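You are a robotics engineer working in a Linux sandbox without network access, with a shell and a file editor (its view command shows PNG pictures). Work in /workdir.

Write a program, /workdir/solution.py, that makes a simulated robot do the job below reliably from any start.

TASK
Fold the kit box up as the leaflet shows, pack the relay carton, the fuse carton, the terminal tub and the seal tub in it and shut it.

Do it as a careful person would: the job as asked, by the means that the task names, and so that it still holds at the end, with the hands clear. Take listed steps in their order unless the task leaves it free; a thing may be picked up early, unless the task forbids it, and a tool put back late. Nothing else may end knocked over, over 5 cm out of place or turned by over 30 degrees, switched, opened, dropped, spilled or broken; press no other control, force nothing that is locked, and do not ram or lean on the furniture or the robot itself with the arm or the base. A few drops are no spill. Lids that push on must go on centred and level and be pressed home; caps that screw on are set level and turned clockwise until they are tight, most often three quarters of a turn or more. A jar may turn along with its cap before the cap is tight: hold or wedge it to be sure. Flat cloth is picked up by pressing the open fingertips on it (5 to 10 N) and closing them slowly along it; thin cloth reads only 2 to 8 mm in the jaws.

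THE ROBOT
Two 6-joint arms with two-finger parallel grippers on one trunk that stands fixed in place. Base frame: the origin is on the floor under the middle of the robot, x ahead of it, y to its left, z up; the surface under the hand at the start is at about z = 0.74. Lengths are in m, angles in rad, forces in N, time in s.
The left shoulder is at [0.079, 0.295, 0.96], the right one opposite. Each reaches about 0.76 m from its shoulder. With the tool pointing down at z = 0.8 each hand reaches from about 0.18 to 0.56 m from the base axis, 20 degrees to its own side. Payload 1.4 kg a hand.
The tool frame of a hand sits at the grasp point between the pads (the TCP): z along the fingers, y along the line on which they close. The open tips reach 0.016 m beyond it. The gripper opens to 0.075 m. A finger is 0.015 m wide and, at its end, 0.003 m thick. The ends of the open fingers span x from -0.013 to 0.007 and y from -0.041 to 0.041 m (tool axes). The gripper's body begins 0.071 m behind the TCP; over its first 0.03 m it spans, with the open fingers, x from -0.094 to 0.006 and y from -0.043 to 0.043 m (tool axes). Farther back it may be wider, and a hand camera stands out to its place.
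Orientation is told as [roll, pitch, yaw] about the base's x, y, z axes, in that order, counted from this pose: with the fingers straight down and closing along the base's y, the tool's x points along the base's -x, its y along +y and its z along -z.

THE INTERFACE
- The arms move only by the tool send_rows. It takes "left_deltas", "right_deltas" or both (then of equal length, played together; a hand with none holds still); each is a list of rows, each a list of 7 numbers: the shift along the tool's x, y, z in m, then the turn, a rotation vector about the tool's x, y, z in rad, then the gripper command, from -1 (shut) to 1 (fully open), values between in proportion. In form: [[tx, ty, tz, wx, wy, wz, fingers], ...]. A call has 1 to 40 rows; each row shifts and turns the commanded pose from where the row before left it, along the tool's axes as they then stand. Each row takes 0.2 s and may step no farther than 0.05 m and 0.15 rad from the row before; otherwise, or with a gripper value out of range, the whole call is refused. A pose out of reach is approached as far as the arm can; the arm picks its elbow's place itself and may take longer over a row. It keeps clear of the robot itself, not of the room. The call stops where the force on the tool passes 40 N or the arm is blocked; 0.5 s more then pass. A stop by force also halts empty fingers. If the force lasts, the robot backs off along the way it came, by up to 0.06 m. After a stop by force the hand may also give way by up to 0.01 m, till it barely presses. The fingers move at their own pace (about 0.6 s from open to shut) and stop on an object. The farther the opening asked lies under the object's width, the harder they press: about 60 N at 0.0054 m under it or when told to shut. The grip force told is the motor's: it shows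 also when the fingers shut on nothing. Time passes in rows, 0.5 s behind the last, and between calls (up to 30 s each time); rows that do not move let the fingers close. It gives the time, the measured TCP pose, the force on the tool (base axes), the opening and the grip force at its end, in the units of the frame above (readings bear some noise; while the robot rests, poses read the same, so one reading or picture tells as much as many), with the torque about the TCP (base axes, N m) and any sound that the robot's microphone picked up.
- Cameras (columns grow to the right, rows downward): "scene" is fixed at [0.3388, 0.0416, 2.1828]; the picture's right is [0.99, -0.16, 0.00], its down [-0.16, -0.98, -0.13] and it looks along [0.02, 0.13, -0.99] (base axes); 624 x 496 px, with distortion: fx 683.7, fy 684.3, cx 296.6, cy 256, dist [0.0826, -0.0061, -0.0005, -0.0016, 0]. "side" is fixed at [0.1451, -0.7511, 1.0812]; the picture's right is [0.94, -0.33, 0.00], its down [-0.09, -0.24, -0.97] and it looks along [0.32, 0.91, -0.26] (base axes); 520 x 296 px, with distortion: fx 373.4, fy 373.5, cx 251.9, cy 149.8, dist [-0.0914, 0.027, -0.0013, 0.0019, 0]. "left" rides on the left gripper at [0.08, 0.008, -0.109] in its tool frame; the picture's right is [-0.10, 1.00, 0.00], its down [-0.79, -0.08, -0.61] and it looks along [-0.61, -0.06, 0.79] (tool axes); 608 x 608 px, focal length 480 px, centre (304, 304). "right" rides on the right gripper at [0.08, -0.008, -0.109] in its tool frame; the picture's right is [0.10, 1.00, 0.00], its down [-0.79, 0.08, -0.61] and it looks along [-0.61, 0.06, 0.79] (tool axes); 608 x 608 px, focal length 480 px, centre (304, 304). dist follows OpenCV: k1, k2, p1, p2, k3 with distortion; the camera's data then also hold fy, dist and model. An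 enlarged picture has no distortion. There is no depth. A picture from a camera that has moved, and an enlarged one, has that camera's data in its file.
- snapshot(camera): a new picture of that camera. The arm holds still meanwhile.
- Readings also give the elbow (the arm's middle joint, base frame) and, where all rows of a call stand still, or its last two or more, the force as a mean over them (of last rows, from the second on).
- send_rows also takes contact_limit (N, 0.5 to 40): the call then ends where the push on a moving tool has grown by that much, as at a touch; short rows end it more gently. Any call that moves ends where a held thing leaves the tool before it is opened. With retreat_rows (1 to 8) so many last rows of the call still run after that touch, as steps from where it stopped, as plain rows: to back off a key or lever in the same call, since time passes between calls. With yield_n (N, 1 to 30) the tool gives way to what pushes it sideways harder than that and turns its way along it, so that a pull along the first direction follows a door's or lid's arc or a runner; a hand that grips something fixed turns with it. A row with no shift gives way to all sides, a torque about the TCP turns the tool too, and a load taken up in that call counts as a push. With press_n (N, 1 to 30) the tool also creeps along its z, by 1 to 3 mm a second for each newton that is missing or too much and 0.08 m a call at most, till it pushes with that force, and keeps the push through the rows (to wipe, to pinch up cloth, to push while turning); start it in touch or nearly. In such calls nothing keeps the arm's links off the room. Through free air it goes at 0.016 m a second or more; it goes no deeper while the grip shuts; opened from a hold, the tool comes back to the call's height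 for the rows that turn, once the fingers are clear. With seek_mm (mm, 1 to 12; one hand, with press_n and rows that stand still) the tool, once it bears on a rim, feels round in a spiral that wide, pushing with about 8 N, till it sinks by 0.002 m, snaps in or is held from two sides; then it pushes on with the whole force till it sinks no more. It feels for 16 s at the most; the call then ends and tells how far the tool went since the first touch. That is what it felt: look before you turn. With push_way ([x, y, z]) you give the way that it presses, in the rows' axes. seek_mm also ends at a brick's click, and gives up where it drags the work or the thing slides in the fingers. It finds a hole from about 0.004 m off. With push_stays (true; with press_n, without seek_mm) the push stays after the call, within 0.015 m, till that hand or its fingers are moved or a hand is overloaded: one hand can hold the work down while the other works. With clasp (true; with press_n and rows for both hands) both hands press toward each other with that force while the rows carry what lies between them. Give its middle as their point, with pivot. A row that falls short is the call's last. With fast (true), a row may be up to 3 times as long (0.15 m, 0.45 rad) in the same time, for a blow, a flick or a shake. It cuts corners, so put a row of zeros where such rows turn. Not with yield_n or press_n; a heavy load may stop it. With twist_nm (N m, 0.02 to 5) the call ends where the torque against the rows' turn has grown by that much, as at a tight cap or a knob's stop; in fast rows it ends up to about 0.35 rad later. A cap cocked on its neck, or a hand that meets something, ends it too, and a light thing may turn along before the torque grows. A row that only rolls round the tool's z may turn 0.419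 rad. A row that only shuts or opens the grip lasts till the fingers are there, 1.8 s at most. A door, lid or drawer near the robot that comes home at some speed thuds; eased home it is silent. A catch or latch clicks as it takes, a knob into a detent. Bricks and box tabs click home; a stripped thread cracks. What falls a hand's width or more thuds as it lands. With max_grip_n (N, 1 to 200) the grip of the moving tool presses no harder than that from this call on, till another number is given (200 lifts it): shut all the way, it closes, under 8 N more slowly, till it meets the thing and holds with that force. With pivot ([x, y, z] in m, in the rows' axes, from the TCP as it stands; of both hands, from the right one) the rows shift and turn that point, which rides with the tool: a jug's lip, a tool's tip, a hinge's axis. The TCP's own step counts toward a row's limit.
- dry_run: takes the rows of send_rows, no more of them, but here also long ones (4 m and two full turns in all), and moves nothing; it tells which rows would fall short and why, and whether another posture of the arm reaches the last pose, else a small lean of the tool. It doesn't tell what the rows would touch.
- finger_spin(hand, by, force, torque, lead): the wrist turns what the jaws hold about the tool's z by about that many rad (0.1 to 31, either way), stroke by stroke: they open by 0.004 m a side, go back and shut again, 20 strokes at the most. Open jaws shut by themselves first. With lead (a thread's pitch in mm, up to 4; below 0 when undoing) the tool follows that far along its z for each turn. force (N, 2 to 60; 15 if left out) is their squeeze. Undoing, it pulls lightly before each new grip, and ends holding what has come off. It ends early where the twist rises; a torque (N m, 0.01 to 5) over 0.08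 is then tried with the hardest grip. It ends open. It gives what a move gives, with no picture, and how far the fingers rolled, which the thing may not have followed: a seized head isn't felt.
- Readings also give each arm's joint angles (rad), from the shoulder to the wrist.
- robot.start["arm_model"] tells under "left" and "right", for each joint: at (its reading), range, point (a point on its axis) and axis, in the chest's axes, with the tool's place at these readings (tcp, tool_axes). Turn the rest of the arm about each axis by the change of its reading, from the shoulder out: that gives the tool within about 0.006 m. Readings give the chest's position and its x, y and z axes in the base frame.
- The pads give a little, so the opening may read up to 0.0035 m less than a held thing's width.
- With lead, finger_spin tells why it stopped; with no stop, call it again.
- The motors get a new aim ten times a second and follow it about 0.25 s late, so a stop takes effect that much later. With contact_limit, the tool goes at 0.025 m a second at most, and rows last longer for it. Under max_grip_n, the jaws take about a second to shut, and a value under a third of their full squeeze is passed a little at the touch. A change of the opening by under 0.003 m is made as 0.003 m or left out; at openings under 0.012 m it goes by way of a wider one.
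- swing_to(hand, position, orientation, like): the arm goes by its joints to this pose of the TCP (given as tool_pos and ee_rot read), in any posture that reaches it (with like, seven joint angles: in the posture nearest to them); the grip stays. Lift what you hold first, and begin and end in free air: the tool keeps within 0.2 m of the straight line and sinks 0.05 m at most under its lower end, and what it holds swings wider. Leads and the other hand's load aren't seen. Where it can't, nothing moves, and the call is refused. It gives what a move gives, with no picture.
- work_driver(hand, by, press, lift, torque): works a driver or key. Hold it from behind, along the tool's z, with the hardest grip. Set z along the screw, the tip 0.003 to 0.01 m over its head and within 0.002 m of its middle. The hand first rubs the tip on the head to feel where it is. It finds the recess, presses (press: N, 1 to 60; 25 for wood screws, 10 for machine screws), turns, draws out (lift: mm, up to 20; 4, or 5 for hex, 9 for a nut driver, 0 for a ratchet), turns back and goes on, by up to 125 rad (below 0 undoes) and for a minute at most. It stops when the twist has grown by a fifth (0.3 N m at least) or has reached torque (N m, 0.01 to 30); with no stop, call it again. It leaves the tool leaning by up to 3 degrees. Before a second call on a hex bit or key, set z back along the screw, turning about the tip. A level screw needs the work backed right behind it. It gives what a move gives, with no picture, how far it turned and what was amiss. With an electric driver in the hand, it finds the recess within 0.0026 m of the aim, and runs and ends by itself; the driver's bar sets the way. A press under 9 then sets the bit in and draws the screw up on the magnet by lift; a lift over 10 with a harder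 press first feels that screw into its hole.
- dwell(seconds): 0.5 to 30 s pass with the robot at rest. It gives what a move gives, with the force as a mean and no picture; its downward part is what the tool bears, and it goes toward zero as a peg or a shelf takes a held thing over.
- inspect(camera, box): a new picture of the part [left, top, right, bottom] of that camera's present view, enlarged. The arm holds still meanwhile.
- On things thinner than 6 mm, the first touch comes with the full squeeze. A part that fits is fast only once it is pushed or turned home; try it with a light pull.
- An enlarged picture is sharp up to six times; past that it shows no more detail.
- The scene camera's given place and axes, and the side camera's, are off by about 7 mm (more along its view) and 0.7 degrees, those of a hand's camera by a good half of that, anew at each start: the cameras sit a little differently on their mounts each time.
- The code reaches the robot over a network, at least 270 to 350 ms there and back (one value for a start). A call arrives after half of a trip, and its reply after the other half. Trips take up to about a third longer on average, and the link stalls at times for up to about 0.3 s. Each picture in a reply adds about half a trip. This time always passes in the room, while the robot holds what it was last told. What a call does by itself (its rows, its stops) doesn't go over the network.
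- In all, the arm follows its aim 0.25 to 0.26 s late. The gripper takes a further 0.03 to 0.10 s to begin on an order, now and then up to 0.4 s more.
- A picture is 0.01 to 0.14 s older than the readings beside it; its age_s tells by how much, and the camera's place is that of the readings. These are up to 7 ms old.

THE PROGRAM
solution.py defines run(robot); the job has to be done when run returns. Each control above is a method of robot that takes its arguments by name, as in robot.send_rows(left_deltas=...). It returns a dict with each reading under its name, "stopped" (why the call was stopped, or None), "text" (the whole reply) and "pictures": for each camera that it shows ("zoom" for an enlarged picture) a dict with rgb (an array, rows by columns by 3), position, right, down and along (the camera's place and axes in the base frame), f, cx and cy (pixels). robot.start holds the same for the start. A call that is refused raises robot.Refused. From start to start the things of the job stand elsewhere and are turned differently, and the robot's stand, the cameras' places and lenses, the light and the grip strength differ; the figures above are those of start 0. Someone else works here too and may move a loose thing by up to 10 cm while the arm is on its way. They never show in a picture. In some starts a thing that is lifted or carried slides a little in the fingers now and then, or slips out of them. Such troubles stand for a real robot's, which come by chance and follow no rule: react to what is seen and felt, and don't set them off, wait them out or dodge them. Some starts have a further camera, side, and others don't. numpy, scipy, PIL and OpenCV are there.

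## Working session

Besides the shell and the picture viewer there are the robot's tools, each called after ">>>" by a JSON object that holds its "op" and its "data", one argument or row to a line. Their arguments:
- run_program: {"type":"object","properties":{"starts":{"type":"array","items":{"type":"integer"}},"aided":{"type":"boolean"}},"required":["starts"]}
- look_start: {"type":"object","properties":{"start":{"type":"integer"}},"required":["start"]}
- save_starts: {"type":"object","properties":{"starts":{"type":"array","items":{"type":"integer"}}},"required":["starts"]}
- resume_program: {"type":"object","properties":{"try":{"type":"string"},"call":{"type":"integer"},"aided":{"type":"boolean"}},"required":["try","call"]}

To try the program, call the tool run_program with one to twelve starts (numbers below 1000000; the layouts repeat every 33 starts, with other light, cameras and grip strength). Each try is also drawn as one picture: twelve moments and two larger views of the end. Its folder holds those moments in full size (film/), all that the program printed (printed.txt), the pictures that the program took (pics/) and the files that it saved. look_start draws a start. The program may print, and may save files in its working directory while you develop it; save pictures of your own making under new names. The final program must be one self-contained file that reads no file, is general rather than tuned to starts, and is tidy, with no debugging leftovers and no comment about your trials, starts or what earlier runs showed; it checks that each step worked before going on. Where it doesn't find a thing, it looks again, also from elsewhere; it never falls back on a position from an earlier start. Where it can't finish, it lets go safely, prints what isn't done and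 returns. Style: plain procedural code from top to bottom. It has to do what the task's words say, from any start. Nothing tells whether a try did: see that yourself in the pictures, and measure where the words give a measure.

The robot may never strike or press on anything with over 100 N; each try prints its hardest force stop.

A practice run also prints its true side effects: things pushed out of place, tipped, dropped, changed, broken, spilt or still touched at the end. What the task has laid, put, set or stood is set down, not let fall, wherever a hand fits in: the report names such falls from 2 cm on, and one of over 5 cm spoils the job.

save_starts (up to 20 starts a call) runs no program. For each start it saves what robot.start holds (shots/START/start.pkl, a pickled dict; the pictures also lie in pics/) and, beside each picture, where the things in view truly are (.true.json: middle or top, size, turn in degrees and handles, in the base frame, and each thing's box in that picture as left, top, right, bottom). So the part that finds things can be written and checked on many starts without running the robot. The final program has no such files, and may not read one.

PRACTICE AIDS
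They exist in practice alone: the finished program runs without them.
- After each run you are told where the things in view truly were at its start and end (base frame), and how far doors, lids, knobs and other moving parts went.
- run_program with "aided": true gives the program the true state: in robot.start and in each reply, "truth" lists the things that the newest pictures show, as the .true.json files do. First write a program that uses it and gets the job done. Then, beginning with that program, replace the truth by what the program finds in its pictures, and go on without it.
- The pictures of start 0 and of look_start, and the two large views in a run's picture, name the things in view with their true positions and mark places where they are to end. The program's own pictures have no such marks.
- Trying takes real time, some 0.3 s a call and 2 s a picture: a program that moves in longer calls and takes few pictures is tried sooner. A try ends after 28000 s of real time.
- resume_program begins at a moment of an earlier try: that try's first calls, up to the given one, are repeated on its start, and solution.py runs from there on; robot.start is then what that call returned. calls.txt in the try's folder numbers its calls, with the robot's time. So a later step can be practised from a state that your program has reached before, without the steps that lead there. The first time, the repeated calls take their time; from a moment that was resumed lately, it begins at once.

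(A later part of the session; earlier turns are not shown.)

```bash
cd /workdir && grep -n "def \|^[A-Z_]* = " dev/core.py | cut -c1-150; cat dev/dbg.py | sed -n 1,120p
```

```text
16:S = types.SimpleNamespace()
17:HANDS = ('left', 'right')
18:SIGN = {'left': -1, 'right': 1}
19:OTHER = {'left': 'right', 'right': 'left'}
20:UP = np.array([0, 0, 1.0])
21:TABLE = 0.74
22:MM = 0.001
23:DEG = np.pi / 180
36:def sin(degrees):
40:def cos(degrees):
44:def rx(a):
49:def ry(a):
54:def rz(a):
59:def rotmat(v):
63:def rotvec(R):
67:def frame(R=np.eye(3), p=(0, 0, 0)):
73:def inv(M):
77:def apply(M, p):
81:def shifted(M, d):
85:def between(A, B, s):
90:def apart(A, B):
94:def unit(v):
98:def wrap(a):
105:DOWN = np.diag([-1.0, 1, -1])
106:SHOULDER = {'left': np.array([0.06, 0.3, 0.96]), 'right': np.array([0.06, -0.3, 0.96])}
107:Q_LOW = np.array([-2.0, -1.535, -1.535, -3.106, -1.535, -2.059])
108:Q_HIGH = np.array([2.0, 2.059, 1.483, -0.035, 1.535, 2.059])
110:WRIST_TO_TCP = np.array([-0.044, 0, -0.1663])
111:FRICTION_LAG = np.array([0.004, 0.013, 0.008, 0.005, 0.008, 0.006])
112:STIFFNESS = np.array([72.0, 75, 70, 8.7, 9, 9])
113:PLAY = 0.003
114:TIP = frame(p=(0.001, 0, 0.016))
117:def links(hand, q):
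131:def fk(hand, q):
135:def ik(hand, M):
149:def push_torques(hand, q, force):
155:def weight_torques(hand, q):
166:def mirrored(outline):
170:def both_halves(outline):
174:CARD = 0.003
175:SIDE = [(86.5, -63.2), (129.3, -63.2), (129.3, 63.2), (86.5, 63.2)]
176:FRONT_EAR = [(89.3, -63.2), (89.3, -118), (117.3, -118), (127.2, -98.4), (127.2, -63.2)]
177:BACK_EAR = [(89.3, 63.2), (127.2, 63.2), (127.2, 93.8), (117.3, 113.4), (89.3, 113.4)]
178:WING = [(82.2, 116), (88.5, 117.3), (95.5, 121.8), (103, 129.7), (110, 141), (116.6, 154.2), (116.6, 212.5), (82.2, 226)]
179:SLOT = [(29.2, -61.3), (29.2, -56.8), (65.6, -56.8), (65.6, -61.3)]
180:PANELS = {  # parent, a point of the crease, its axis, outline
198:NAMES = list(PANELS)
199:PARENT = [NAMES.index(p[0]) for p in PANELS.values()]
200:CREASE_AT = np.array([(*p[1], 0) for p in PANELS.values()]) * MM
201:CREASE_AXIS = np.array([(*p[2], 0) for p in PANELS.values()], float)
202:OUTLINES = [np.array(p[3]) * MM for p in PANELS.values()]
203:SLOTS = [np.array(SLOT) * MM, np.array(mirrored(SLOT)) * MM]
204:CARRIED_BY = np.zeros((len(NAMES), len(NAMES)))
210:def panel_frames(B, angles):
219:def rim_points(step):
235:def rim_in_room(F):
239:def within(outline, xy):
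246:def first_hit(F, eye, X):
267:ARM = {'left': slice(26, 59), 'right': slice(59, 92)}
270:WANDER_SIGMA = 0.002
273:def start_estimate():
285:def box_pose(x=None):
290:def fold(name):
294:def expect(name, degrees, doubt):
301:def box_may_have_moved(shift, turn):
306:def joint_errors(e, hand, q, slack):
311:def mount(e):
315:def tool(hand, x=None):
321:def tip(hand):
326:def joints_for(hand, M, slack=np.zeros(6)):
333:def camera_pose(camera, picture, x):
342:def camera_on_tool(side):
348:CAMERA_ON_TOOL = {'left': camera_on_tool(1), 'right': camera_on_tool(-1)}
351:def camera_jacobian(camera, picture, x):
363:def project(picture, C, X):
375:def fuse(H, residual):
385:def hues(camera, picture):
401:def gripper_parts(width):
403:    def lump(xs, ys, zs):
415:def hands_mask(camera, picture, C):
429:def sample(image, points):
433:def card_mask(red, blue, light):
437:def bench_mask(red, blue, light):
441:def on_box(picture, C, mask):
450:def card_edges(camera, picture, C):
470:def outline_in_view(picture, C, F):
488:def edge_rows(picture, C, F, X, panel, n, J_camera):
499:def match_view(camera, picture, edges, x, reaches):
528:def absorb(camera, picture, wary=1):
550:def take(camera):
556:def take_close(centre, radius):
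570:CELL = 0.003
571:PLAN = np.stack([*np.meshgrid(np.arange(-80, 360) * CELL, np.arange(-220, 220) * CELL), np.full((440, 440), TABLE)], -1)
574:def plan_view(camera, picture, image):
580:def free_spots(camera, picture):
587:def survey(picture):
592:    def plan(mask):
610:def stand_gaps(points):
616:def evidence(camera, picture):
631:def contradiction(x, eye, ends, card, area):
638:def guess_folds(names, sights):
649:def leapt(camera, before):
654:def look(camera, *doubtful):
671:def look_before(hand):
683:def search_box(turn):
704:def absorb_fingertips(hand, picture):
711:        def pixel(lens):
736:def told_pose(reply, hand):
740:def note(reply):
762:def begin(robot):
776:def play(aims, rest=0, **options):
815:def anchor(hand):
828:def present(hand):
832:def follow(paths, speed=0.15, turn=0.6, rest=1, **options):
861:def astray(hand):
866:def settle(hands, tolerance, rounds):
881:def set_grip(hand, width, **options):
886:def attitude(camera, lean_to=0.0, lean=0.0):
892:def place_of(x, y, yaw):
896:def yaw_of(place):
900:def box_place():
904:def at(x, y, z, R):
909:def hand_points(M, width):
916:def room_gap(points):
922:def joint_room(hand, M):
928:def travel(hand, *goals, speed=0.18):
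941:def withdraw(*hands):
954:def release(*hands):
969:def look_out(hand, point):
"""development wrapper: logging, overlays, checkpoints"""
import pickle,os,time,json,sys
import core
from core import *
np.set_printoptions(precision=1,suppress=True,linewidth=190)
TRUE={'rside':'right side','lside':'left side','rfe':'right front ear','lfe':'left front ear','rbe':'right back ear','lbe':'left back ear','front':'front wall','top':'wall top','inner':'inner wall','back':'back wall','lid':'lid','rwing':'right lid wing','lwing':'left lid wing','flap':'lid flap'}
D=types.SimpleNamespace(strict=False,n=0,truth={},seen={},f=None,t0=time.time())
def log(*a):
    if D.f is None: D.f=open('log.txt','a')
    print('[%d]'%D.n,*a,file=D.f); D.f.flush()
class Wrap:
    def __init__(s,r): s.r=r; s.start=r.start; s.Refused=r.Refused; s.see(r.start)
    def see(s,r):
        D.seen={t['name']:t for t in r.get('truth',[])} or D.seen; D.truth.update(D.seen)
    def __getattr__(s,k):
        def f(**kw):
            D.n+=1
            r=getattr(s.r,k)(**kw); s.see(r)
            if r.get('stopped'): log('STOPPED',r['stopped'])
            ex=[l for l in r['text'].split('\n') if not l.startswith(('clock','stops so far','stopped in row','left_','right_','chest','left joints','right joints'))]
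            if ex and k not in('inspect','snapshot','dry_run'): log('TEXT',str(ex)[:220])
            if k=='send_rows' and 'out of reach' in r['text'] and D.strict: raise SystemExit('short')
            return r
        return f
def tang(): return {n:D.seen['kit box '+m]['now'] for n,m in TRUE.items() if 'kit box '+m in D.seen}
def tbox():
    b=D.truth.get('kit box'); return (b['centre'],b['yaw'],b['tilt']) if b else None
def inbox(h): return inv(at(0,0,0,np.eye(3)))@tip(h)
def show(tag='',hands=HANDS):
    log(tag,*['%s %s F%s'%(h[0],inbox(h)[:3,3]*1000,np.array(S.now[h+'_wrist_force'])) for h in hands],' '.join('%s=%.0f'%kv for kv in tang().items() if abs(kv[1])>=1),tbox())
def overlay(camera,p,x=None,k=1,edges=True):
    x=S.x if x is None else x
    im=p['rgb'][:,:,::-1].copy(); C=camera_pose(camera,p,x); F=panel_frames(box_pose(x),x[FOLDS])
    if k!=1: im=cv2.resize(im,None,fx=k,fy=k,interpolation=cv2.INTER_CUBIC)
    for i,o in enumerate(OUTLINES):
        P=apply(F[i],np.c_[o,np.zeros(len(o))])
        if ((P-C[:3,3])@C[:3,2]).min()>0.01: cv2.polylines(im,[np.round(((project(p,C,P)+0.5)*k-0.5)*16).astype(np.int32)],True,(0,255,255),1,cv2.LINE_AA,4)
    if edges:
        for u in card_edges(camera,p,C)[0]: im[int((u[1]+.5)*k),int((u[0]+.5)*k)]=(255,0,255)
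    for h in HANDS:
        for s in(-1,1):
            u=project(p,C,apply(tip(h),[0.0055,s*(S.now[h+'_gripper_width']/2+.001),0])); cv2.circle(im,tuple(int(v) for v in np.clip((u+.5)*k,-999,9999)),2,(0,0,255),-1)
    return im
def state(): return {k:v for k,v in vars(S).items() if k!='robot'}
core.checkpoint=lambda n:save(n)
_absorb=core.absorb; _look=core.look; _take=core.take; _close=core.take_close
def keep(f):
    def g(*a): D.pic=f(*a); D.before=pickle.dumps({k:v for k,v in state().items() if k not in('scene','now','spots')}); return D.pic
    return g
core.take=take=keep(_take); core.take_close=take_close=keep(_close)
def look_(camera,*a):
    os.makedirs('ov',exist_ok=True); t0={h:inbox(h)[:3,3] for h in HANDS}; t=time.process_time(); S.last_fit=(0,0,0)
    ok=_look(camera,*a); ta=tang(); p=D.pic; t=time.process_time()-t
    st=pickle.loads(D.before); st['now']={k:v for k,v in S.now.items() if k!='pictures'}
    pickle.dump((camera,p,a,{},st,dict(D.seen)),open('ov/%03d.pkl'%D.n,'wb'))
    log('look',camera,ok,'fit %.2f n%d r%.0f'%S.last_fit,'c%.0f'%contradiction(S.x,*evidence(camera,p)),*[(inbox(h)[:3,3]-t0[h])*1000 for h in HANDS if h==camera],'box',S.x[:2]*1000,'%.1f'%(S.x[5]/DEG),tboxs()," ".join('%s=%.0f/%s'%(n,fold(n),'%.0f'%ta[n] if n in ta else '?') for n in NAMES[1:] if abs(fold(n))>1.5 or abs(ta.get(n,0))>1.5))
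    cv2.imwrite('ov/%03d.jpg'%D.n,overlay(camera,p)); return ok
core.look=look=look_
_note=core.note
def note_(r):
    _note(r)
    if 'left_tool_pos' in r:
        with open('lag.pkl','ab') as f: pickle.dump((D.n,dict(S.aim),dict(S.q),{k:v for k,v in r.items() if k.startswith(('left_','right_','clock'))}),f)
core.note=note=note_
def save(name):
    pickle.dump((D.n,state(),D.truth),open('ck_%s.pkl'%name,'wb')); log('CHECKPOINT',name,'call',D.n,'clock',S.now['clock'],'real %.0f'%(time.time()-D.t0))
def load(robot,path):
    D.n,st,D.truth=pickle.load(open(path,'rb')); S.adrift=set(HANDS); S.vain_spot=frame(); vars(S).update(st); S.robot=Wrap(robot)
    if 'grip' in st and 'width' not in st:
        S.width={h:(g+1)*37.5 for h,g in S.grip.items()}; S.goal={h:Step(M,S.width[h],st.get('push',{}).get(h,np.zeros(3))) for h,M in S.goal.items()}
def use_truth(doubt=1.0):
    for n,a in tang().items(): expect(n,a,doubt)
def lean_of(h):
    z=-inbox(h)[:3,2]; return np.array([np.arctan2(z[0],z[2]),np.arctan2(z[1],z[2])])/DEG
def status(hands=HANDS):
    B=inv(at(0,0,0,np.eye(3)))
    return ' '.join('%s%s e%s F%s w%.0f'%(h[0].upper(),inbox(h)[:3,3]*1000,(inbox(h)[:3,3]-(B@S.goal[h].pose)[:3,3])*1000 if h in S.goal else '',(rz(S.x[5]).T@np.array(S.now[h+'_wrist_force'])).round().astype(int),S.now[h+'_gripper_width']*1000) for h in hands)+' | '+' '.join('%s=%.0f'%kv for kv in tang().items() if abs(kv[1])>=1)+' '+tboxs()
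def tboxs():
    b=tbox(); return '(%.0f %.0f %.0f y%.0f t%.0f)'%(*(np.array(b[0])*1000),b[1],b[2]) if b else ''
_follow=core.follow
def follow_(paths,*a,**kw):
    r=_follow(paths,*a,**kw); log(sys._getframe(1).f_code.co_name,status(paths)); return r
core.follow=follow=follow_
def peek(tag=''):
    p=take_close(apply(box_pose(),[0,0.03,0.03]),0.2); cv2.imwrite('peek%03d.jpg'%D.n,p['rgb'][:,:,::-1]); log('peek',tag,status([]))

core.trace=lambda tag: log(tag,status([]),'t%.0f real %.0f'%(S.now['clock'],time.time()-D.t0))
def stepwise(mod,snap=None):
    """run every step of a follow as its own call, for finer logs"""
    def f(paths,*a,**kw):
        n=max(map(len,paths.values())); name=sys._getframe(1).f_code.co_name
        for k in range(n):
            r=_follow({h:[p[min(k,len(p)-1)]] for h,p in paths.items()},*a,**kw); log(name,k,status(paths))
        if snap: cv2.imwrite('side%03d.jpg'%D.n,take(snap)['rgb'][:,:,::-1])
        return r
    mod.follow=f
def report(name,f):
    t=D.truth.get(name)
    log('ITEM',name,None if f is None else '%s y%.0f %s m%.1f'%(f.centre*1000,f.yaw/DEG,f.size,f.misfit),'true',t and (t['centre'],t['yaw'],t['tilt']))
core.report=report

_settle=core.settle
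def settle_(hands,*a,**kw):
    r=_settle(hands,*a,**kw); log('settle',status(hands)); return r
core.settle=settle=settle_
def load_ov(robot,run,n):
    """state as it was just before look n of a run; resume at call n"""
    import glob
    load(robot,sorted(glob.glob('/workdir/runs/%s/ck_*.pkl'%run))[0])
    camera,p,a,_,st,seen=pickle.load(open('/workdir/runs/%s/ov/%03d.pkl'%(run,n),'rb'))
    vars(S).update(st); D.n=n; D.seen=seen; D.truth.update(seen)
def load_lag(robot,run,ck,n):
    """estimator from an earlier checkpoint, commanded poses as they were at call n"""
    load(robot,'/workdir/runs/%s/ck_%s.pkl'%(run,ck)); f=open('/workdir/runs/%s/lag.pkl'%run,'rb')
    while True:
        k,aim,q,r=pickle.load(f)
        if k>n: break
        last=aim,q,r
    S.aim,S.q,r=last; S.now=dict(S.now,**r); S.goal={}; S.adrift=set(); D.n=n
    S.width={h:(0 if r[h+'_gripper_width']<0.003 else r[h+'_gripper_width']*1000) for h in HANDS}
```

```bash
cd /workdir && sed -n 190,200p runs/097_start179/calls.txt | cut -c1-900; ls runs/097_start179 runs/097_start179/film; cat /tmp/gv.py
```

```text
190 395.7 s send_rows
191 399.1 s send_rows
192 400.6 s send_rows
193 403.7 s send_rows
194 406.4 s send_rows
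195 406.7 s snapshot
196 410.1 s send_rows
197 411.3 s send_rows
198 412.6 s send_rows
199 414.5 s send_rows
200 416.2 s send_rows
runs/097_start179:
calls.txt
ck_look_round.pkl
ck_make_ready.pkl
film
film.png
lag.pkl
log.txt
ov
pics
printed.txt
solution.py

runs/097_start179/film:
00_0s.png
01_13s.png
02_52s.png
03_74s.png
04_94s.png
05_121s.png
06_161s.png
07_200s.png
08_254s.png
09_315s.png
10_422s.png
11_500s.png
import sys; sys.path.insert(0,'/workdir/dev'); sys.path.insert(0,'/workdir/tools')
from scan14 import *
import scan14
G={}
def rec(paths,*a,**k):
    S.heard='click' if sys._getframe(1).f_code.co_name!='lock_front' or any(np.linalg.norm(s.force)>15 for p in paths.values() for s in p) or S.heard else ''; name=sys._getframe(1).f_code.co_name
    if name in('travel','lift_hand','work'): name=sys._getframe(2).f_code.co_name
    for h,p in paths.items():
        for st in p:
            g=abs(push_torques(h,ik(h,st.pose@inv(TIP)),st.force)/STIFFNESS); G[h[0]+':'+name]=max(G.get(h[0]+':'+name,(0,)),(g.max(),g.argmax()+1,np.linalg.norm(st.force)))
        S.goal[h]=p[-1]
steps.follow=moves.follow=core.follow=rec
for st,part in (('sides','sides'),('le','left ears'),('re','right ears'),('raise','front'),('front','front'),('lid','lid'),('wings','wings'),('flap','shut'),('shut','shut')):
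    print('==',st)
    for s in map(int,sys.argv[1:]):
        setup(); lay(s); B=best_place(part); pl=(B[0,3],B[1,3],yaw_of(B)); G.clear()
        if st=='front':
            setup(*pl); lay(s); S.heard=''
            for h in HANDS: S.goal[h]=step(h,(170,0,85),(-90,0,15))
            folds(rside=87,lside=87,rfe=84,lfe=84,rbe=82,lbe=82,front=33); S.now={h+'_gripper_width':0.011 for h in HANDS}; fold_front()
        else: record(st,pl,s)
        print('  ',s,*['%s %.3f j%d %.0fN'%(k,*v) for k,v in G.items() if v[0]>0.17])
for s in map(int,sys.argv[1:]):
    b=fitpose.LAY[s]['things']['kit box']; setup(*b['centre'][:2],b['yaw']); lay(s); B=best_place('sides')
    for k in range(4):
        if is_at(B): break
        G.clear(); carry_blank(way_to(B)); print('carry',s,*['%s %.3f j%d %.0fN'%(k,*v) for k,v in G.items() if v[0]>0.1])
```

```bash
cd /workdir && sed -n 100,165p dev/core.py; sed -n 730,977p dev/core.py
```

```text
# ---------------------------------------------------------------- the arms
# Joint angles count from "upper arm upright, forearm level, tool down", alike for both arms.

DOWN = np.diag([-1.0, 1, -1])
SHOULDER = {'left': np.array([0.06, 0.3, 0.96]), 'right': np.array([0.06, -0.3, 0.96])}
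Q_LOW = np.array([-2.0, -1.535, -1.535, -3.106, -1.535, -2.059])
Q_HIGH = np.array([2.0, 2.059, 1.483, -0.035, 1.535, 2.059])
UPPER, FORE = 0.264, np.hypot(0.245, 0.06)
WRIST_TO_TCP = np.array([-0.044, 0, -0.1663])
FRICTION_LAG = np.array([0.004, 0.013, 0.008, 0.005, 0.008, 0.006])
STIFFNESS = np.array([72.0, 75, 70, 8.7, 9, 9])
PLAY = 0.003
TIP = frame(p=(0.001, 0, 0.016))


def links(hand, q):
    """Tool pose, and a point and the axis of each joint."""
    R1 = rz(q[0])
    p2 = SHOULDER[hand] + R1 @ [0.02, 0, 0]
    p3 = p2 + R1 @ ry(q[1]) @ [0, 0, UPPER]
    p4 = p3 + R1 @ ry(q[1] + q[2]) @ [0.245, 0, 0.06]
    R4 = R1 @ ry(q[1] + q[2] + q[3])
    wrist = p4 + R4 @ [0, 0, -0.074]
    R6 = R4 @ rx(-q[4]) @ rz(-q[5])
    points = np.array([SHOULDER[hand], p2, p3, p4, wrist, wrist])
    axes = np.array([R1[:, 2], R1[:, 1], R1[:, 1], R1[:, 1], -R4[:, 0], -R6[:, 2]])
    return frame(R6 @ DOWN, wrist + R6 @ WRIST_TO_TCP), points, axes


def fk(hand, q):
    return links(hand, q)[0]


def ik(hand, M):
    R6 = M[:3, :3] @ DOWN
    w = M[:3, 3] - R6 @ WRIST_TO_TCP - SHOULDER[hand]
    q1 = np.arctan2(w[1], w[0])
    L = rz(-q1) @ R6
    pitch, side, roll = np.arctan2(L[0, 2], L[2, 2]), np.arcsin(np.clip(L[1, 2], -1, 1)), -np.arctan2(L[1, 0], L[1, 1])
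    x, z = np.hypot(w[0], w[1]) - 0.02 + 0.074 * np.sin(pitch), w[2] + 0.074 * np.cos(pitch)
    d = np.hypot(x, z)
    q2 = np.arctan2(x, z) - np.arccos(np.clip((UPPER ** 2 + d * d - FORE ** 2) / (2 * UPPER * d), -1, 1))
    elbow = np.arccos(np.clip((UPPER ** 2 + FORE ** 2 - d * d) / (2 * UPPER * FORE), -1, 1))
    q3 = np.pi - elbow - np.arctan2(0.245, 0.06)
    return np.array([q1, q2, q3, pitch - q2 - q3, side, roll])


def push_torques(hand, q, force):
    """The joint torques with which the fingertips push with this force."""
    M, points, axes = links(hand, q)
    return np.cross(axes, apply(M, TIP[:3, 3]) - points) @ force


def weight_torques(hand, q):
    M, points, axes = links(hand, q)
    centres = np.array([(points[1] + points[2]) / 2, (points[2] + points[3]) / 2, points[3], points[4],
                        apply(M, [-0.044, 0, -0.1])])
    loads = 9.8 * np.array([1.5, 1.0, 0.45, 0.35, 0.8])
    moments = [loads[max(j - 1, 0):] @ (centres[max(j - 1, 0):] - points[j]) for j in range(6)]
    return np.array([m[0] * a[1] - m[1] * a[0] for m, a in zip(moments, axes)])


# ---------------------------------------------------------------- the blank (mm; +y points to the lid)

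    fuse(H, residual)
    return True


# ---------------------------------------------------------------- moving

def told_pose(reply, hand):
    return frame(Rotation.from_euler('xyz', reply[hand + '_ee_rot']).as_matrix() @ DOWN, reply[hand + '_tool_pos'])


def note(reply):
    """Take over the readings of a reply. A stop makes the measured pose the commanded one."""
    if 'left_tool_pos' not in reply:
        return
    S.now = reply
    S.heard += reply.get('heard') or ''
    for hand in HANDS:
        if reply.get('stopped') or hand + ' hand out of reach' in reply['text']:
            S.aim[hand] = told_pose(reply, hand)
            S.adrift.add(hand)
        q = ik(hand, told_pose(reply, hand))
        moved = q - S.q[hand]
        S.q[hand] = q
        S.slack[hand] = np.clip(S.slack[hand] + moved / PLAY, -1, 1)
        keep = np.exp(-abs(moved).sum() / 0.5)
        i = np.arange(len(S.x))[ARM[hand]][WANDER]
        S.x[i] *= keep
        S.P[i, :] *= keep
        S.P[:, i] *= keep
        S.P[i, i] += (1 - keep ** 2) * WANDER_SIGMA ** 2


def begin(robot):
    S.robot, S.now, S.scene = robot, robot.start, robot.start['pictures']['scene']
    S.rng, S.cast, S.heard = np.random.default_rng(0), {}, ''
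    S.items, S.stand, S.edge, S.vain_spot = {}, frame(p=(9, 0, TABLE)), 0, frame()
    S.calibrated = {hand: False for hand in HANDS}
    S.aim = {hand: told_pose(robot.start, hand) for hand in HANDS}
    S.q = {hand: ik(hand, S.aim[hand]) for hand in HANDS}
    S.slack = {hand: np.zeros(6) for hand in HANDS}
    S.goal, S.width, S.adrift = {}, {hand: 75 for hand in HANDS}, set()
    start_estimate()
    for camera in ('scene', *HANDS):
        hues(camera, robot.start['pictures'][camera])


def play(aims, rest=0, **options):
    """Send each hand through its list of (commanded tool pose, opening)."""
    tracks = {hand: [] for hand in aims}
    count = max(len(steps) for steps in aims.values())
    steps = {hand: [(S.aim[hand], 0)] + aims[hand] + aims[hand][-1:] * (count - len(aims[hand])) for hand in aims}
    for k in range(count):
        gaps = [apart(steps[hand][k][0], steps[hand][k + 1][0]) for hand in aims]
        n = int(max(max(d / 0.048, a / 0.14) for d, a in gaps)) + 1
        for hand in aims:
            (A, _), (B, width) = steps[hand][k:k + 2]
            tracks[hand] += [(between(A, B, (i + 1) / n), width) for i in range(n)]
    tracks = {hand: track + track[-1:] * rest for hand, track in tracks.items()}
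    for first in range(0, len(next(iter(tracks.values()))), 40):
        rows = {}
        for hand, track in tracks.items():
            rows[hand + '_deltas'] = []
            for M, width in track[first:first + 40]:
                D = inv(S.aim[hand]) @ M
                rows[hand + '_deltas'].append([float(v) for v in (*D[:3, 3], *rotvec(D[:3, :3]), width / 37.5 - 1)])
                S.aim[hand], S.width[hand] = M, width
        left_over = {hand: [(S.aim[hand], S.width[hand])] for hand in HANDS}
        reply = S.robot.send_rows(**rows, **options)
        note(reply)
        for hand, track in tracks.items():
            way = np.array([ik(hand, M) for M, _ in track[first:first + 40]])
            lag = way[-1] - S.q[hand]
            S.slack[hand] = np.where(np.ptp(way, axis=0) > 0.03, np.clip(lag / FRICTION_LAG * 2, -1, 1), S.slack[hand])
        stopped = reply['stopped'] or ''
        if 'left the tool' in stopped:
            row = first + int(re.search(r'row (\d+)', stopped).group(1))
            left_over.update({hand: track[row - 1:] for hand, track in tracks.items()})
            return play(left_over, **options)
        if stopped or 'out of reach' in reply['text']:
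            S.goal = {hand: goal for hand, goal in S.goal.items() if hand not in aims and not stopped}
            if stopped:
                raise Lost(stopped)
            return


def anchor(hand):
    """A stop leaves the commanded pose in doubt; in free air, command it afresh."""
    if hand in S.adrift or astray(hand) > 0.02:
        R, position = S.aim[hand][:3, :3], S.aim[hand][:3, 3]
        with contextlib.suppress(S.robot.Refused):
            note(S.robot.swing_to(hand=hand, position=position.tolist(), like=S.now[hand + '_joint angles'],
                                  orientation=Rotation.from_matrix(R @ DOWN).as_euler('xyz').tolist()))
            S.adrift.discard(hand)


Step = collections.namedtuple('Step', 'pose width force', defaults=[np.zeros(3)])


def present(hand):
    return S.goal.get(hand, Step(tip(hand), S.width[hand]))


def follow(paths, speed=0.15, turn=0.6, rest=1, **options):
    """Lead the fingertips along straight lines through the given steps, making up for the joints' friction and give."""
    count = max(len(path) for path in paths.values())
    corners = {hand: [present(hand)] + path + path[-1:] * (count - len(path)) for hand, path in paths.items()}
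    dense = {hand: [] for hand in paths}
    for k in range(count):
        seconds = 0
        for A, B in (c[k:k + 2] for c in corners.values()):
            far, angle = apart(A.pose, B.pose)
            seconds = max(seconds, far / speed, angle / turn, np.linalg.norm(B.force - A.force) / 20,
                          abs(B.width - A.width) / 100)
        n = int(seconds / 0.2) + 1
        for hand, c in corners.items():
            A, B = c[k:k + 2]
            dense[hand] += [Step(between(A.pose, B.pose, s), A.width + s * (B.width - A.width), A.force + s * (B.force - A.force))
                            for s in np.arange(1, n + 1) / n]
    aims = {}
    for hand, path in dense.items():
        before, lead, aims[hand] = joints_for(hand, corners[hand][0].pose), S.slack[hand].copy(), []
        for step in path:
            q = joints_for(hand, step.pose)
            lead = np.clip(lead + (q - before) / 0.002, -1, 1)
            give = push_torques(hand, q, step.force) / STIFFNESS
            aims[hand].append((fk(hand, q + give + lead * (FRICTION_LAG + S.x[ARM[hand]][SLACK])), np.clip(step.width, 0, 75)))
            before = q
        S.goal[hand] = path[-1]
    play(aims, rest, **options)


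def astray(hand):
    """How far the fingertips are from their goal."""
    return apart(tip(hand), present(hand).pose)[0]


def settle(hands, tolerance, rounds):
    """Nudge the joints until the fingertips rest at their goals."""
    for _ in range(rounds):
        aims = {}
        for hand in hands:
            if astray(hand) > tolerance:
                need = joints_for(hand, present(hand).pose, S.slack[hand]) - S.q[hand]
                lag = ik(hand, S.aim[hand]) - S.q[hand]
                way = np.sign(need)
                unstick = np.clip(0.8 * FRICTION_LAG - way * lag, 0, 1.6 * FRICTION_LAG) + (1 - way * S.slack[hand]) * S.x[ARM[hand]][SLACK]
                aims[hand] = [(fk(hand, S.q[hand] + lag + need + way * unstick * (abs(need) > 0.0015)), S.width[hand])]
        if aims:
            play(aims, 1)


def set_grip(hand, width, **options):
    S.goal[hand] = present(hand)._replace(width=width)
    play({hand: [(S.aim[hand], width)]}, **options)


def attitude(camera, lean_to=0.0, lean=0.0):
    """Fingers down with the hand camera towards one bearing, then the hand leant towards another (degrees)."""
    axis = np.array([-np.sin(lean_to * DEG), np.cos(lean_to * DEG), 0])
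    return rotmat(axis * lean * DEG) @ rz((camera - 180) * DEG) @ DOWN


def place_of(x, y, yaw):
    return frame(rz(yaw * DEG), [x, y, TABLE])


def yaw_of(place):
    return np.arctan2(place[1, 0], place[0, 0]) / DEG


def box_place():
    return place_of(S.x[0], S.x[1], S.x[5] / DEG)


def at(x, y, z, R):
    """A fingertip pose over the box: mm in the box's axes, z above the bench."""
    return box_place() @ frame(R, np.array([x, y, z]) * MM)


def hand_points(M, width):
    """Points spread over the gripper with its fingertips at M."""
    shares = np.array([0, 0.25, 0.5])[:, None, None, None]
    lumps = [(part[None] + shares * (part[:, None] - part[None])).reshape(-1, 3) for part in gripper_parts(width * MM)]
    return apply(M @ inv(TIP), np.vstack(lumps))


def room_gap(points):
    """How far these points stay from the leaflet's stand and from the robot's body."""
    body = np.hypot(np.maximum(points[:, 0] - 0.16, 0), np.maximum(points[:, 2] - 0.87, 0))
    return min(stand_gaps(points).min(), body.min())


def joint_room(hand, M):
    """How far (rad) the arm is from its nearest limit with the fingertips at M."""
    q = joints_for(hand, M)
    return min((q - Q_LOW).min(), (Q_HIGH - q).min(), q[2] + 1.05)


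def travel(hand, *goals, speed=0.18):
    """Go along straight lines, turning the hand the way round that the wrist allows."""
    path, before = [], present(hand)
    for goal in goals:
        A, B = joints_for(hand, before.pose), joints_for(hand, goal.pose)
        for s in (1 / 3, 2 / 3) if abs(A - B).max() > 1 else ():
            halfway = frame(fk(hand, A + s * (B - A))[:3, :3], between(before.pose, goal.pose, s)[:3, 3])
            path.append(Step(halfway, before.width + s * (goal.width - before.width)))
        path.append(goal)
        before = goal
    follow({hand: path}, speed, 0.7)


def withdraw(*hands):
    """Take hands back to the robot, out of the way and out of the view from above."""
    for hand in hands:
        goal = frame(attitude(-SIGN[hand] * 110), [0.2, -SIGN[hand] * 0.31, TABLE + 0.18])
        M, width, _ = present(hand)
        raised = shifted(M, UP * max(TABLE + 0.1 - M[2, 3], 0))
        while joint_room(hand, raised) < 0 and apart(raised, M)[0] < 0.12:
            raised = shifted(raised, 0.01 * unit(SHOULDER[hand] - raised[:3, 3]))
        if apart(M, goal)[0] > 0.01:
            travel(hand, Step(raised, width), Step(goal, 75), speed=0.22)
        anchor(hand)


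def release(*hands):
    """Take the force off hands, lower what they carry till it rests, open their fingers and back them off a little."""
    S.goal.clear()
    for hand in hands:
        M, width = tip(hand), S.now[hand + '_gripper_width'] / MM
        if S.width[hand] == 0 and width > 15:
            with contextlib.suppress(Lost):
                follow({hand: [Step(shifted(M, UP * (TABLE + 0.004 - M[2, 3])), 0)]}, contact_limit=10)
        follow({hand: [Step(tip(hand), S.width[hand])]})
    for hand in hands:
        M, width = tip(hand), max(S.now[hand + '_gripper_width'] / MM + 10, 20)
        set_grip(hand, min(width, 75), rest=3, max_grip_n=200)
        follow({hand: [Step(M @ frame(p=(0, 0, -0.035)), width)]}, 0.08)


def look_out(hand, point):
    """A picture of the bench about a point from a hand's camera."""
    out = (point - SHOULDER[hand]) * [1, 1, 0]
    place = SHOULDER[hand] + unit(out) * np.clip(np.linalg.norm(out) - 0.04, 0.2, 0.4)
    M = frame(attitude(np.arctan2(-out[1], -out[0]) / DEG), [place[0], place[1], TABLE + 0.17])
    while stand_gaps(hand_points(M, 75)).min() < 0.04:
        M = shifted(M, -0.01 * unit(out))
    travel(hand, Step(M, 75), speed=0.22)
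    return take(hand)
```

```bash
cd /workdir && cat dev/moves.py dev/main.py
```

```text
import core
from core import *
from steps import *
from items import *

# ---------------------------------------------------------------- bringing the box where the arms can work on it

VIEWS = [  # place of the fingertips (mm) and stance from which a hand's camera looks at the blank
    ((60, 30, 130), (-60, -30, 15)), ((60, 40, 90), (-100, 0, 25)), ((60, 10, 110), (-10, -90, 10)),
    ((100, 20, 50), (-80, 0, 35)), ((40, 60, 60), (-50, -60, 15))]
ALONGSIDE = [(0.437, -0.025, -92), (0.435, -0.04, -94), (0.4, -0.07, -98), (0.385, -0.12, -101), (0.375, -0.16, -105)]
PLACES = {  # for each part of the job, places for the box (x, y, yaw), from the one that the arms reach best
    'sides': ALONGSIDE + [(0.365, -0.212, -94)],
    'left ears': ALONGSIDE + [(0.355, -0.222, -114)],
    'right ears': ALONGSIDE + [(0.405, -0.195, -112)],
    'front': [(0.437, -0.025, -92), (0.435, -0.04, -94), (0.435, -0.11, -95), (0.43, -0.16, -97), (0.435, -0.21, -93)],
    'lid': [(0.385, 0, -92), (0.37, -0.06, -95), (0.34, -0.12, -95), (0.32, -0.18, -95)],
    'wings': [(0.385, 0, -92), (0.37, -0.04, -95), (0.355, -0.05, -93), (0.328, -0.048, -88)],
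    'shut': [(0.385, 0, -92), (0.37, -0.04, -95), (0.365, -0.1, -94), (0.365, -0.16, -93)],
}
BLANK = RIM_POINT[::5]
BESIDE_WALL = np.vstack([BLANK, [-0.17, 0.18, 0.085], [-0.23, 0.09, 0.06]])
TAKEN_UP = {  # points that the box and the hands reach on the leaflet's side
    'sides': BESIDE_WALL, 'left ears': BESIDE_WALL, 'right ears': BESIDE_WALL,
    'front': np.vstack([BLANK, [-0.24, -0.04, 0.016]]), 'lid': BLANK,
    'wings': np.linspace((-0.34, 0.135, 0.05), (0.1, 0.135, 0.05), 20), 'shut': np.linspace((-0.085, 0.185, 0.1), (0.085, 0.185, 0.1), 9)}
MIDDLE = frame(p=(0, 0.055, 0))
GRIPS = [  # two points of the blank's edge (mm) with their outward bearings, and the force that squeezes them
    (((129.3, 45), 0), ((-129.3, 45), 180), 7), (((129.3, 50), 0), ((-129.3, -25), 180), 7),
    (((129.3, -25), 0), ((-129.3, 50), 180), 7), (((0, 267.3), 90), ((0, -156.2), -90), 5),
    (((50, 267.3), 90), ((-48, -159.2), -90), 5), (((-50, 267.3), 90), ((48, -159.2), -90), 5),
    (((129.3, 38), 0), ((-127.2, -85), 180), 6)]
TURNING_SPOTS = [(0.41, -0.03), (0.41, -0.12), (0.45, -0.06)]
Hold = collections.namedtuple('Hold', 'point outward along tilt')


def calibrate(hand, count):
    """Look at the flat blank from several sides, to learn where the hand and its camera truly are."""
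    middle = box_place() @ MIDDLE
    upright = place_of(min(middle[0, 3] - 0.055, 0.43), np.clip(middle[1, 3], -0.2, 0.2), -90)
    seen = 0
    for k, (place, stance) in enumerate(VIEWS * 2):
        M = upright @ inv(box_place()) @ step(hand, place, stance).pose
        while joint_room(hand, M) < 0.25 and np.linalg.norm((M[:3, 3] - SHOULDER[hand])[:2]) > 0.33:
            M = shifted(M, 0.01 * unit((SHOULDER[hand] - M[:3, 3]) * [1, 1, 0]))
        while stand_gaps(hand_points(M, 75)).min() < 0.05:
            M = shifted(M, [-0.01, 0, 0])
        if joint_room(hand, M) < 0.1 or room_gap(hand_points(M, 75)) < 0.03:
            continue
        travel(hand, Step(M, 75), speed=0.22)
        if not S.calibrated[hand]:
            absorb_fingertips(hand, take(hand))
        if look(hand):
            seen, S.calibrated[hand] = seen + 1, S.calibrated[hand] or seen > 0
        elif k % 2:
            withdraw(hand)
            locate()
        if seen == count:
            return withdraw(hand)
    raise Unfinished("the %s hand's camera could not make out the blank" % hand)


def locate(*doubtful, earlier=None):
    """Find the box from above and read these folds afresh; if need be, search the bench for it, also as folded earlier."""
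    box_may_have_moved(0.006, 0.04)
    if look('scene', *doubtful):
        return
    withdraw(*HANDS)
    x, P = S.x.copy(), S.P.copy()
    for turn in (30, 60, 180):
        for folds in [x[FOLDS]] if earlier is None else [x[FOLDS], earlier]:
            S.x, S.P = x.copy(), P.copy()
            S.x[FOLDS] = folds
            search_box(turn)
            if look('scene', *doubtful):
                return
    raise Unfinished('the box could not be made out')


def outline_gap(B):
    """How far the flat blank would be from the leaflet's stand at this place."""
    return stand_gaps(apply(B, BLANK)).min()


def best_place(part):
    """The place for a part of the job that the arms reach best, on the bench and clear of the leaflet."""
    for A, B in zip(PLACES[part], PLACES[part][1:]):
        for x, y, yaw in np.linspace(A, B, 8):
            x = max(x, S.edge + (0.07 if part in ('wings', 'shut') else 0.075))
            if x > 0.42 and 0.142 < x - S.edge < 0.178:
                x = S.edge + (0.142 if S.edge > 0.278 else 0.178)
            place = place_of(x, y, yaw)
            if stand_gaps(apply(place, TAKEN_UP[part])).min() > 0.018:
                return place
    return place


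def is_at(place, far=0.012, angle=4):
    return all(np.less(apart(box_place(), place), (far, angle * DEG)))


def way_through(*corners):
    """Places of the flat blank as its middle goes through these corners (x, y, yaw), giving way to the leaflet's stand."""
    way, least = [box_place()], min(0.015, outline_gap(box_place()))
    for A, B in zip(corners, corners[1:]):
        count = int(max(np.linalg.norm(np.subtract(A, B)[:2]) / 0.015, abs(A[2] - B[2]) / 6)) + 1
        way += [give_way(place_of(*corner) @ inv(MIDDLE), BLANK, least) for corner in np.linspace(A, B, count + 1)[1:]]
    return way


def on_edge(hold, out=0, z=0, force=(0, 0, 0)):
    """The outer finger's pad at a point of the blank's edge."""
    outward, aside = (np.array([cos(b), sin(b), 0]) for b in (hold.outward, hold.along))
    lean = 11 * outward + hold.tilt * aside
    stance = hold.along, np.arctan2(lean[1], lean[0]) / DEG, np.linalg.norm(lean)
    return step('right', np.r_[hold.point, z + 6 * sin(hold.tilt)] + out * outward, stance, 36, hold.outward, force)


def longest_hold(hand, point, outward, way):
    """For how many places of a way a hand can keep its pad on this point of the edge, and how it holds it then."""
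    along = min((outward - 90, outward + 90), key=lambda b: cos(b + yaw_of(way[0])))
    best = 0, None
    for hold in (Hold(point, outward, along, tilt) for tilt in (0, 14, 28)):
        held, count = inv(box_place()) @ on_edge(hold).pose, 0
        for B in way:
            if joint_room(hand, shifted(B @ held, 0.03 * UP)) < 0.15 or room_gap(hand_points(B @ held, 36)) < 0.02:
                break
            count += 1
        if count > best[0] and apply(way[0], np.r_[point, 0] * MM)[0] > S.edge + 0.02:
            best = count, hold
    return best


def best_grip(way):
    """The holds with which the two hands get farthest along a way: how many places, the holds and the squeeze."""
    best = 1, None, 0
    for one, other, squeeze in GRIPS:
        for edges in ((one, other), (other, one)):
            count, holds = len(way), {}
            for hand, edge in zip(HANDS, edges):
                if count > best[0]:
                    count, holds[hand] = longest_hold(hand, *edge, way[:count])
            if count > best[0]:
                best = count, holds, squeeze
    return best


def carries_needed(way):
    count = best_grip(way)[0]
    return np.inf if count == 1 else 1 if count == len(way) else 1 + carries_needed(way[count - 1:])


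def way_to(place):
    """The way to a place that takes the fewest carries: straight there, or with the blank turned about where there is room."""
    A, B = ((*(M @ MIDDLE)[:2, 3], yaw_of(M)) for M in (box_place(), place))
    turn = wrap((B[2] - A[2]) * DEG) / DEG
    options = []
    for yaw in A[2] + np.array([turn, turn - 360 * np.sign(turn)][:1 + (abs(turn) > 120)]):
        for corners in [[]] + [[(x, y, A[2]), (x, y, yaw)] for x, y in TURNING_SPOTS if x > S.edge + 0.08]:
            way = way_through(A, *corners, (*B[:2], yaw))
            options.append((carries_needed(way) + len(way) / 25, way))
            if options[0][0] < 3:
                return way
    cost, way = min(options, key=lambda option: option[0])
    if np.isinf(cost):
        raise Unfinished('the blank could not be brought within reach')
    return way


def carry_blank(way):
    """Squeeze the flat blank between a finger of each hand and carry it along a way as far as they can."""
    count, holds, squeeze = best_grip(way)
    core.trace('carry %d of %d %s' % (count, len(way), list(map(tuple, holds.values()))))  #dev

    def both(*steps):
        paths = {}
        for hand in HANDS:
            inward = unit(np.r_[np.subtract(holds[OTHER[hand]].point, holds[hand].point), 0])
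            paths[hand] = [on_edge(holds[hand], out, z, push * inward - down * UP) for out, z, push, down in steps]
        return paths
    for hand in HANDS:
        travel(hand, *both((10, 55, 0, 0), (10, 30, 0, 0))[hand])
        look_before(hand)
    follow(both((5, 12, 0, 0), (4, 6, 0, 0)), 0.05)
    settle(HANDS, 0.0015, 2)
    follow(both((4, 0, 0, 0), (4, 0, 0, 5)), 0.03)
    follow(both((4, 0, squeeze / 2, 5), (3, 0, squeeze, 5), (2, 0, squeeze, 2)), 0.02, rest=2)
    if max(map(astray, HANDS)) < 0.025:
        paths = both((0, 0, squeeze, 0), (0, 10, squeeze, 0))
        for B in way[1:count]:
            put_estimate(B)
            for hand, path in both((0, 10, squeeze, 0)).items():
                paths[hand] += path
        follow(paths, 0.05, 0.25)
    if max(map(astray, HANDS)) < 0.025:
        settle(HANDS, 0.004, 2)
        follow(both((0, 1, squeeze, 0), (0, 1, 0, 0), (10, 2, 0, 0)), 0.04)
    follow(both((12, 45, 0, 0)))
    box_may_have_moved(0.01, 0.06)


def lay_out():
    """Bring the flat blank to its place for folding, with the other things out of the way."""
    for _ in range(12):
        places = [best_place(part) for part in PLACES]
        there = is_at(places[0])
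        way = [box_place()] if there else way_to(places[0])
        make_room(way + places)
        locate()
        if not is_at(way[0]):
            continue
        if there:
            return
        try:
            carry_blank(way)
        except Lost:
            release(*HANDS)
        withdraw(*HANDS)
        locate()
    raise Unfinished('the blank could not be brought within reach')


def move_by_wall(place):
    """Pinch a side wall and draw the box to a place."""
    hand = 'right' if min(S.x[1], place[1, 3]) < -0.03 else 'left'
    take_wall(hand)
    follow({hand: [on_wall(hand, 30, 0)]}, 0.05)
    shift_box(hand, place)
    follow({hand: [on_wall(hand, 23, 0)]}, 0.05)
    set_grip(hand, 30)
    follow({hand: [on_wall(hand, 85, 30)]})
import core
from core import *
from steps import *
from items import *
from moves import *

# ---------------------------------------------------------------- the job


def attempt(what, action, done, *doubtful):
    """Do a step, and again if need be, until the box is seen to be as it should."""
    for _ in range(3):
        if done():
            return
        core.trace('BEGIN ' + what)  #dev
        earlier = S.x[FOLDS].copy()
        try:
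            action()
        except Lost:
            core.trace('LOST')  #dev
            release(*HANDS)
        for hand in HANDS:
            stand_by(hand)
        locate(*doubtful, earlier=earlier)
    if not done():
        raise Unfinished(what + ' did not work')


def bring_to(part):
    place = best_place(part)
    attempt('moving the box', lambda: move_by_wall(place), lambda: is_at(place, 0.018, 5))


def look_round():
    withdraw(*HANDS)
    survey(take('scene'))
    search_box(180)
    locate()
    for hand in HANDS:
        calibrate(hand, 4)
    locate()
    survey(take('scene'))


def make_ready():
    lay_out()
    for hand in HANDS:
        calibrate(hand, 3)
    for hand in HANDS:
        stand_by(hand)


def fold_sides():
    for hand in ('right', 'left'):
        side = hand[0] + 'side'
        attempt('raising the %s wall' % hand, lambda: raise_side(hand), lambda: fold(side) > 76, side)
    for hand in HANDS:
        bring_to(hand + ' ears')
        attempt('turning the %s ears in' % hand, lambda: turn_ears(hand), lambda: min(fold(hand[0] + 'fe'), fold(hand[0] + 'be')) > 72)


def close_front():
    def lift_and_roll():
        bring_to('front')
        attempt('raising the front wall', raise_front, lambda: fold('front') > 17)
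        bring_to('front')
        fold_front()
    attempt('rolling the front wall', lift_and_roll, lambda: 'click' in S.heard and fold('front') > 80, 'front', 'top', 'inner')


def stand_lid():
    def lift():
        if joint_room('left', on_wall('left', 55, 30).pose) < 0.08:
            bring_to('lid')
        raise_lid(best_place('lid'))
    attempt('raising the lid', lift, lambda: fold('back') + fold('lid') > 55, 'back')
    bring_to('wings')


def fold_lid():
    attempt('folding the wings', fold_wings, lambda: min(fold('rwing'), fold('lwing')) > 60, 'rwing', 'lwing')
    bring_to('shut')
    attempt('folding the flap', fold_flap, lambda: fold('flap') > 40, 'flap')


def pack_all():
    withdraw(*HANDS)
    for _ in range(14):
        locate()
        missing = [name for name in ITEMS if not (find_item(name) and packed(name))]
        if not missing:
            return
        pack(missing[0])
    raise Unfinished('the %s could not be packed' % ' and the '.join(missing))


def close_box():
    def shut():
        if fold('back') + fold('lid') > 160:
            return press_lid()
        bring_to('shut')
        for hand in HANDS:
            stand_by(hand)
        spread_walls()
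        if swing_lid():
            tuck_flap()
    attempt('shutting the lid', shut, lambda: fold('back') + fold('lid') > 174, 'lid', 'rwing', 'lwing')
    withdraw(*HANDS)


STAGES = [
    ('finding the blank', look_round), ('laying it out', make_ready), ('folding the sides and the ears', fold_sides),
    ('locking the front wall', close_front), ('raising the lid', stand_lid), ('folding the wings and the flap', fold_lid),
    ('packing the box', pack_all), ('shutting the box', close_box)]


def carry_out(stage):
    """Do a stage; where a hand runs into something, let go, find the box again and take the stage up once more."""
    for _ in range(2):
        try:
            return stage()
        except Lost:
            core.trace('LOST STAGE')  #dev
            release(*HANDS)
            withdraw(*HANDS)
            locate()
    stage()


def run(robot):
    begin(robot)
    for k, (_, stage) in enumerate(STAGES):
        try:
            carry_out(stage)
        except (Unfinished, Lost, robot.Refused) as trouble:
            print('Stopped: %s. Not done: %s.' % (trouble, ', '.join(what for what, _ in STAGES[k:])))
            with contextlib.suppress(Lost, robot.Refused):
                release(*HANDS)
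                withdraw(*HANDS)
            return
    print('The box is folded, packed and shut.')
```

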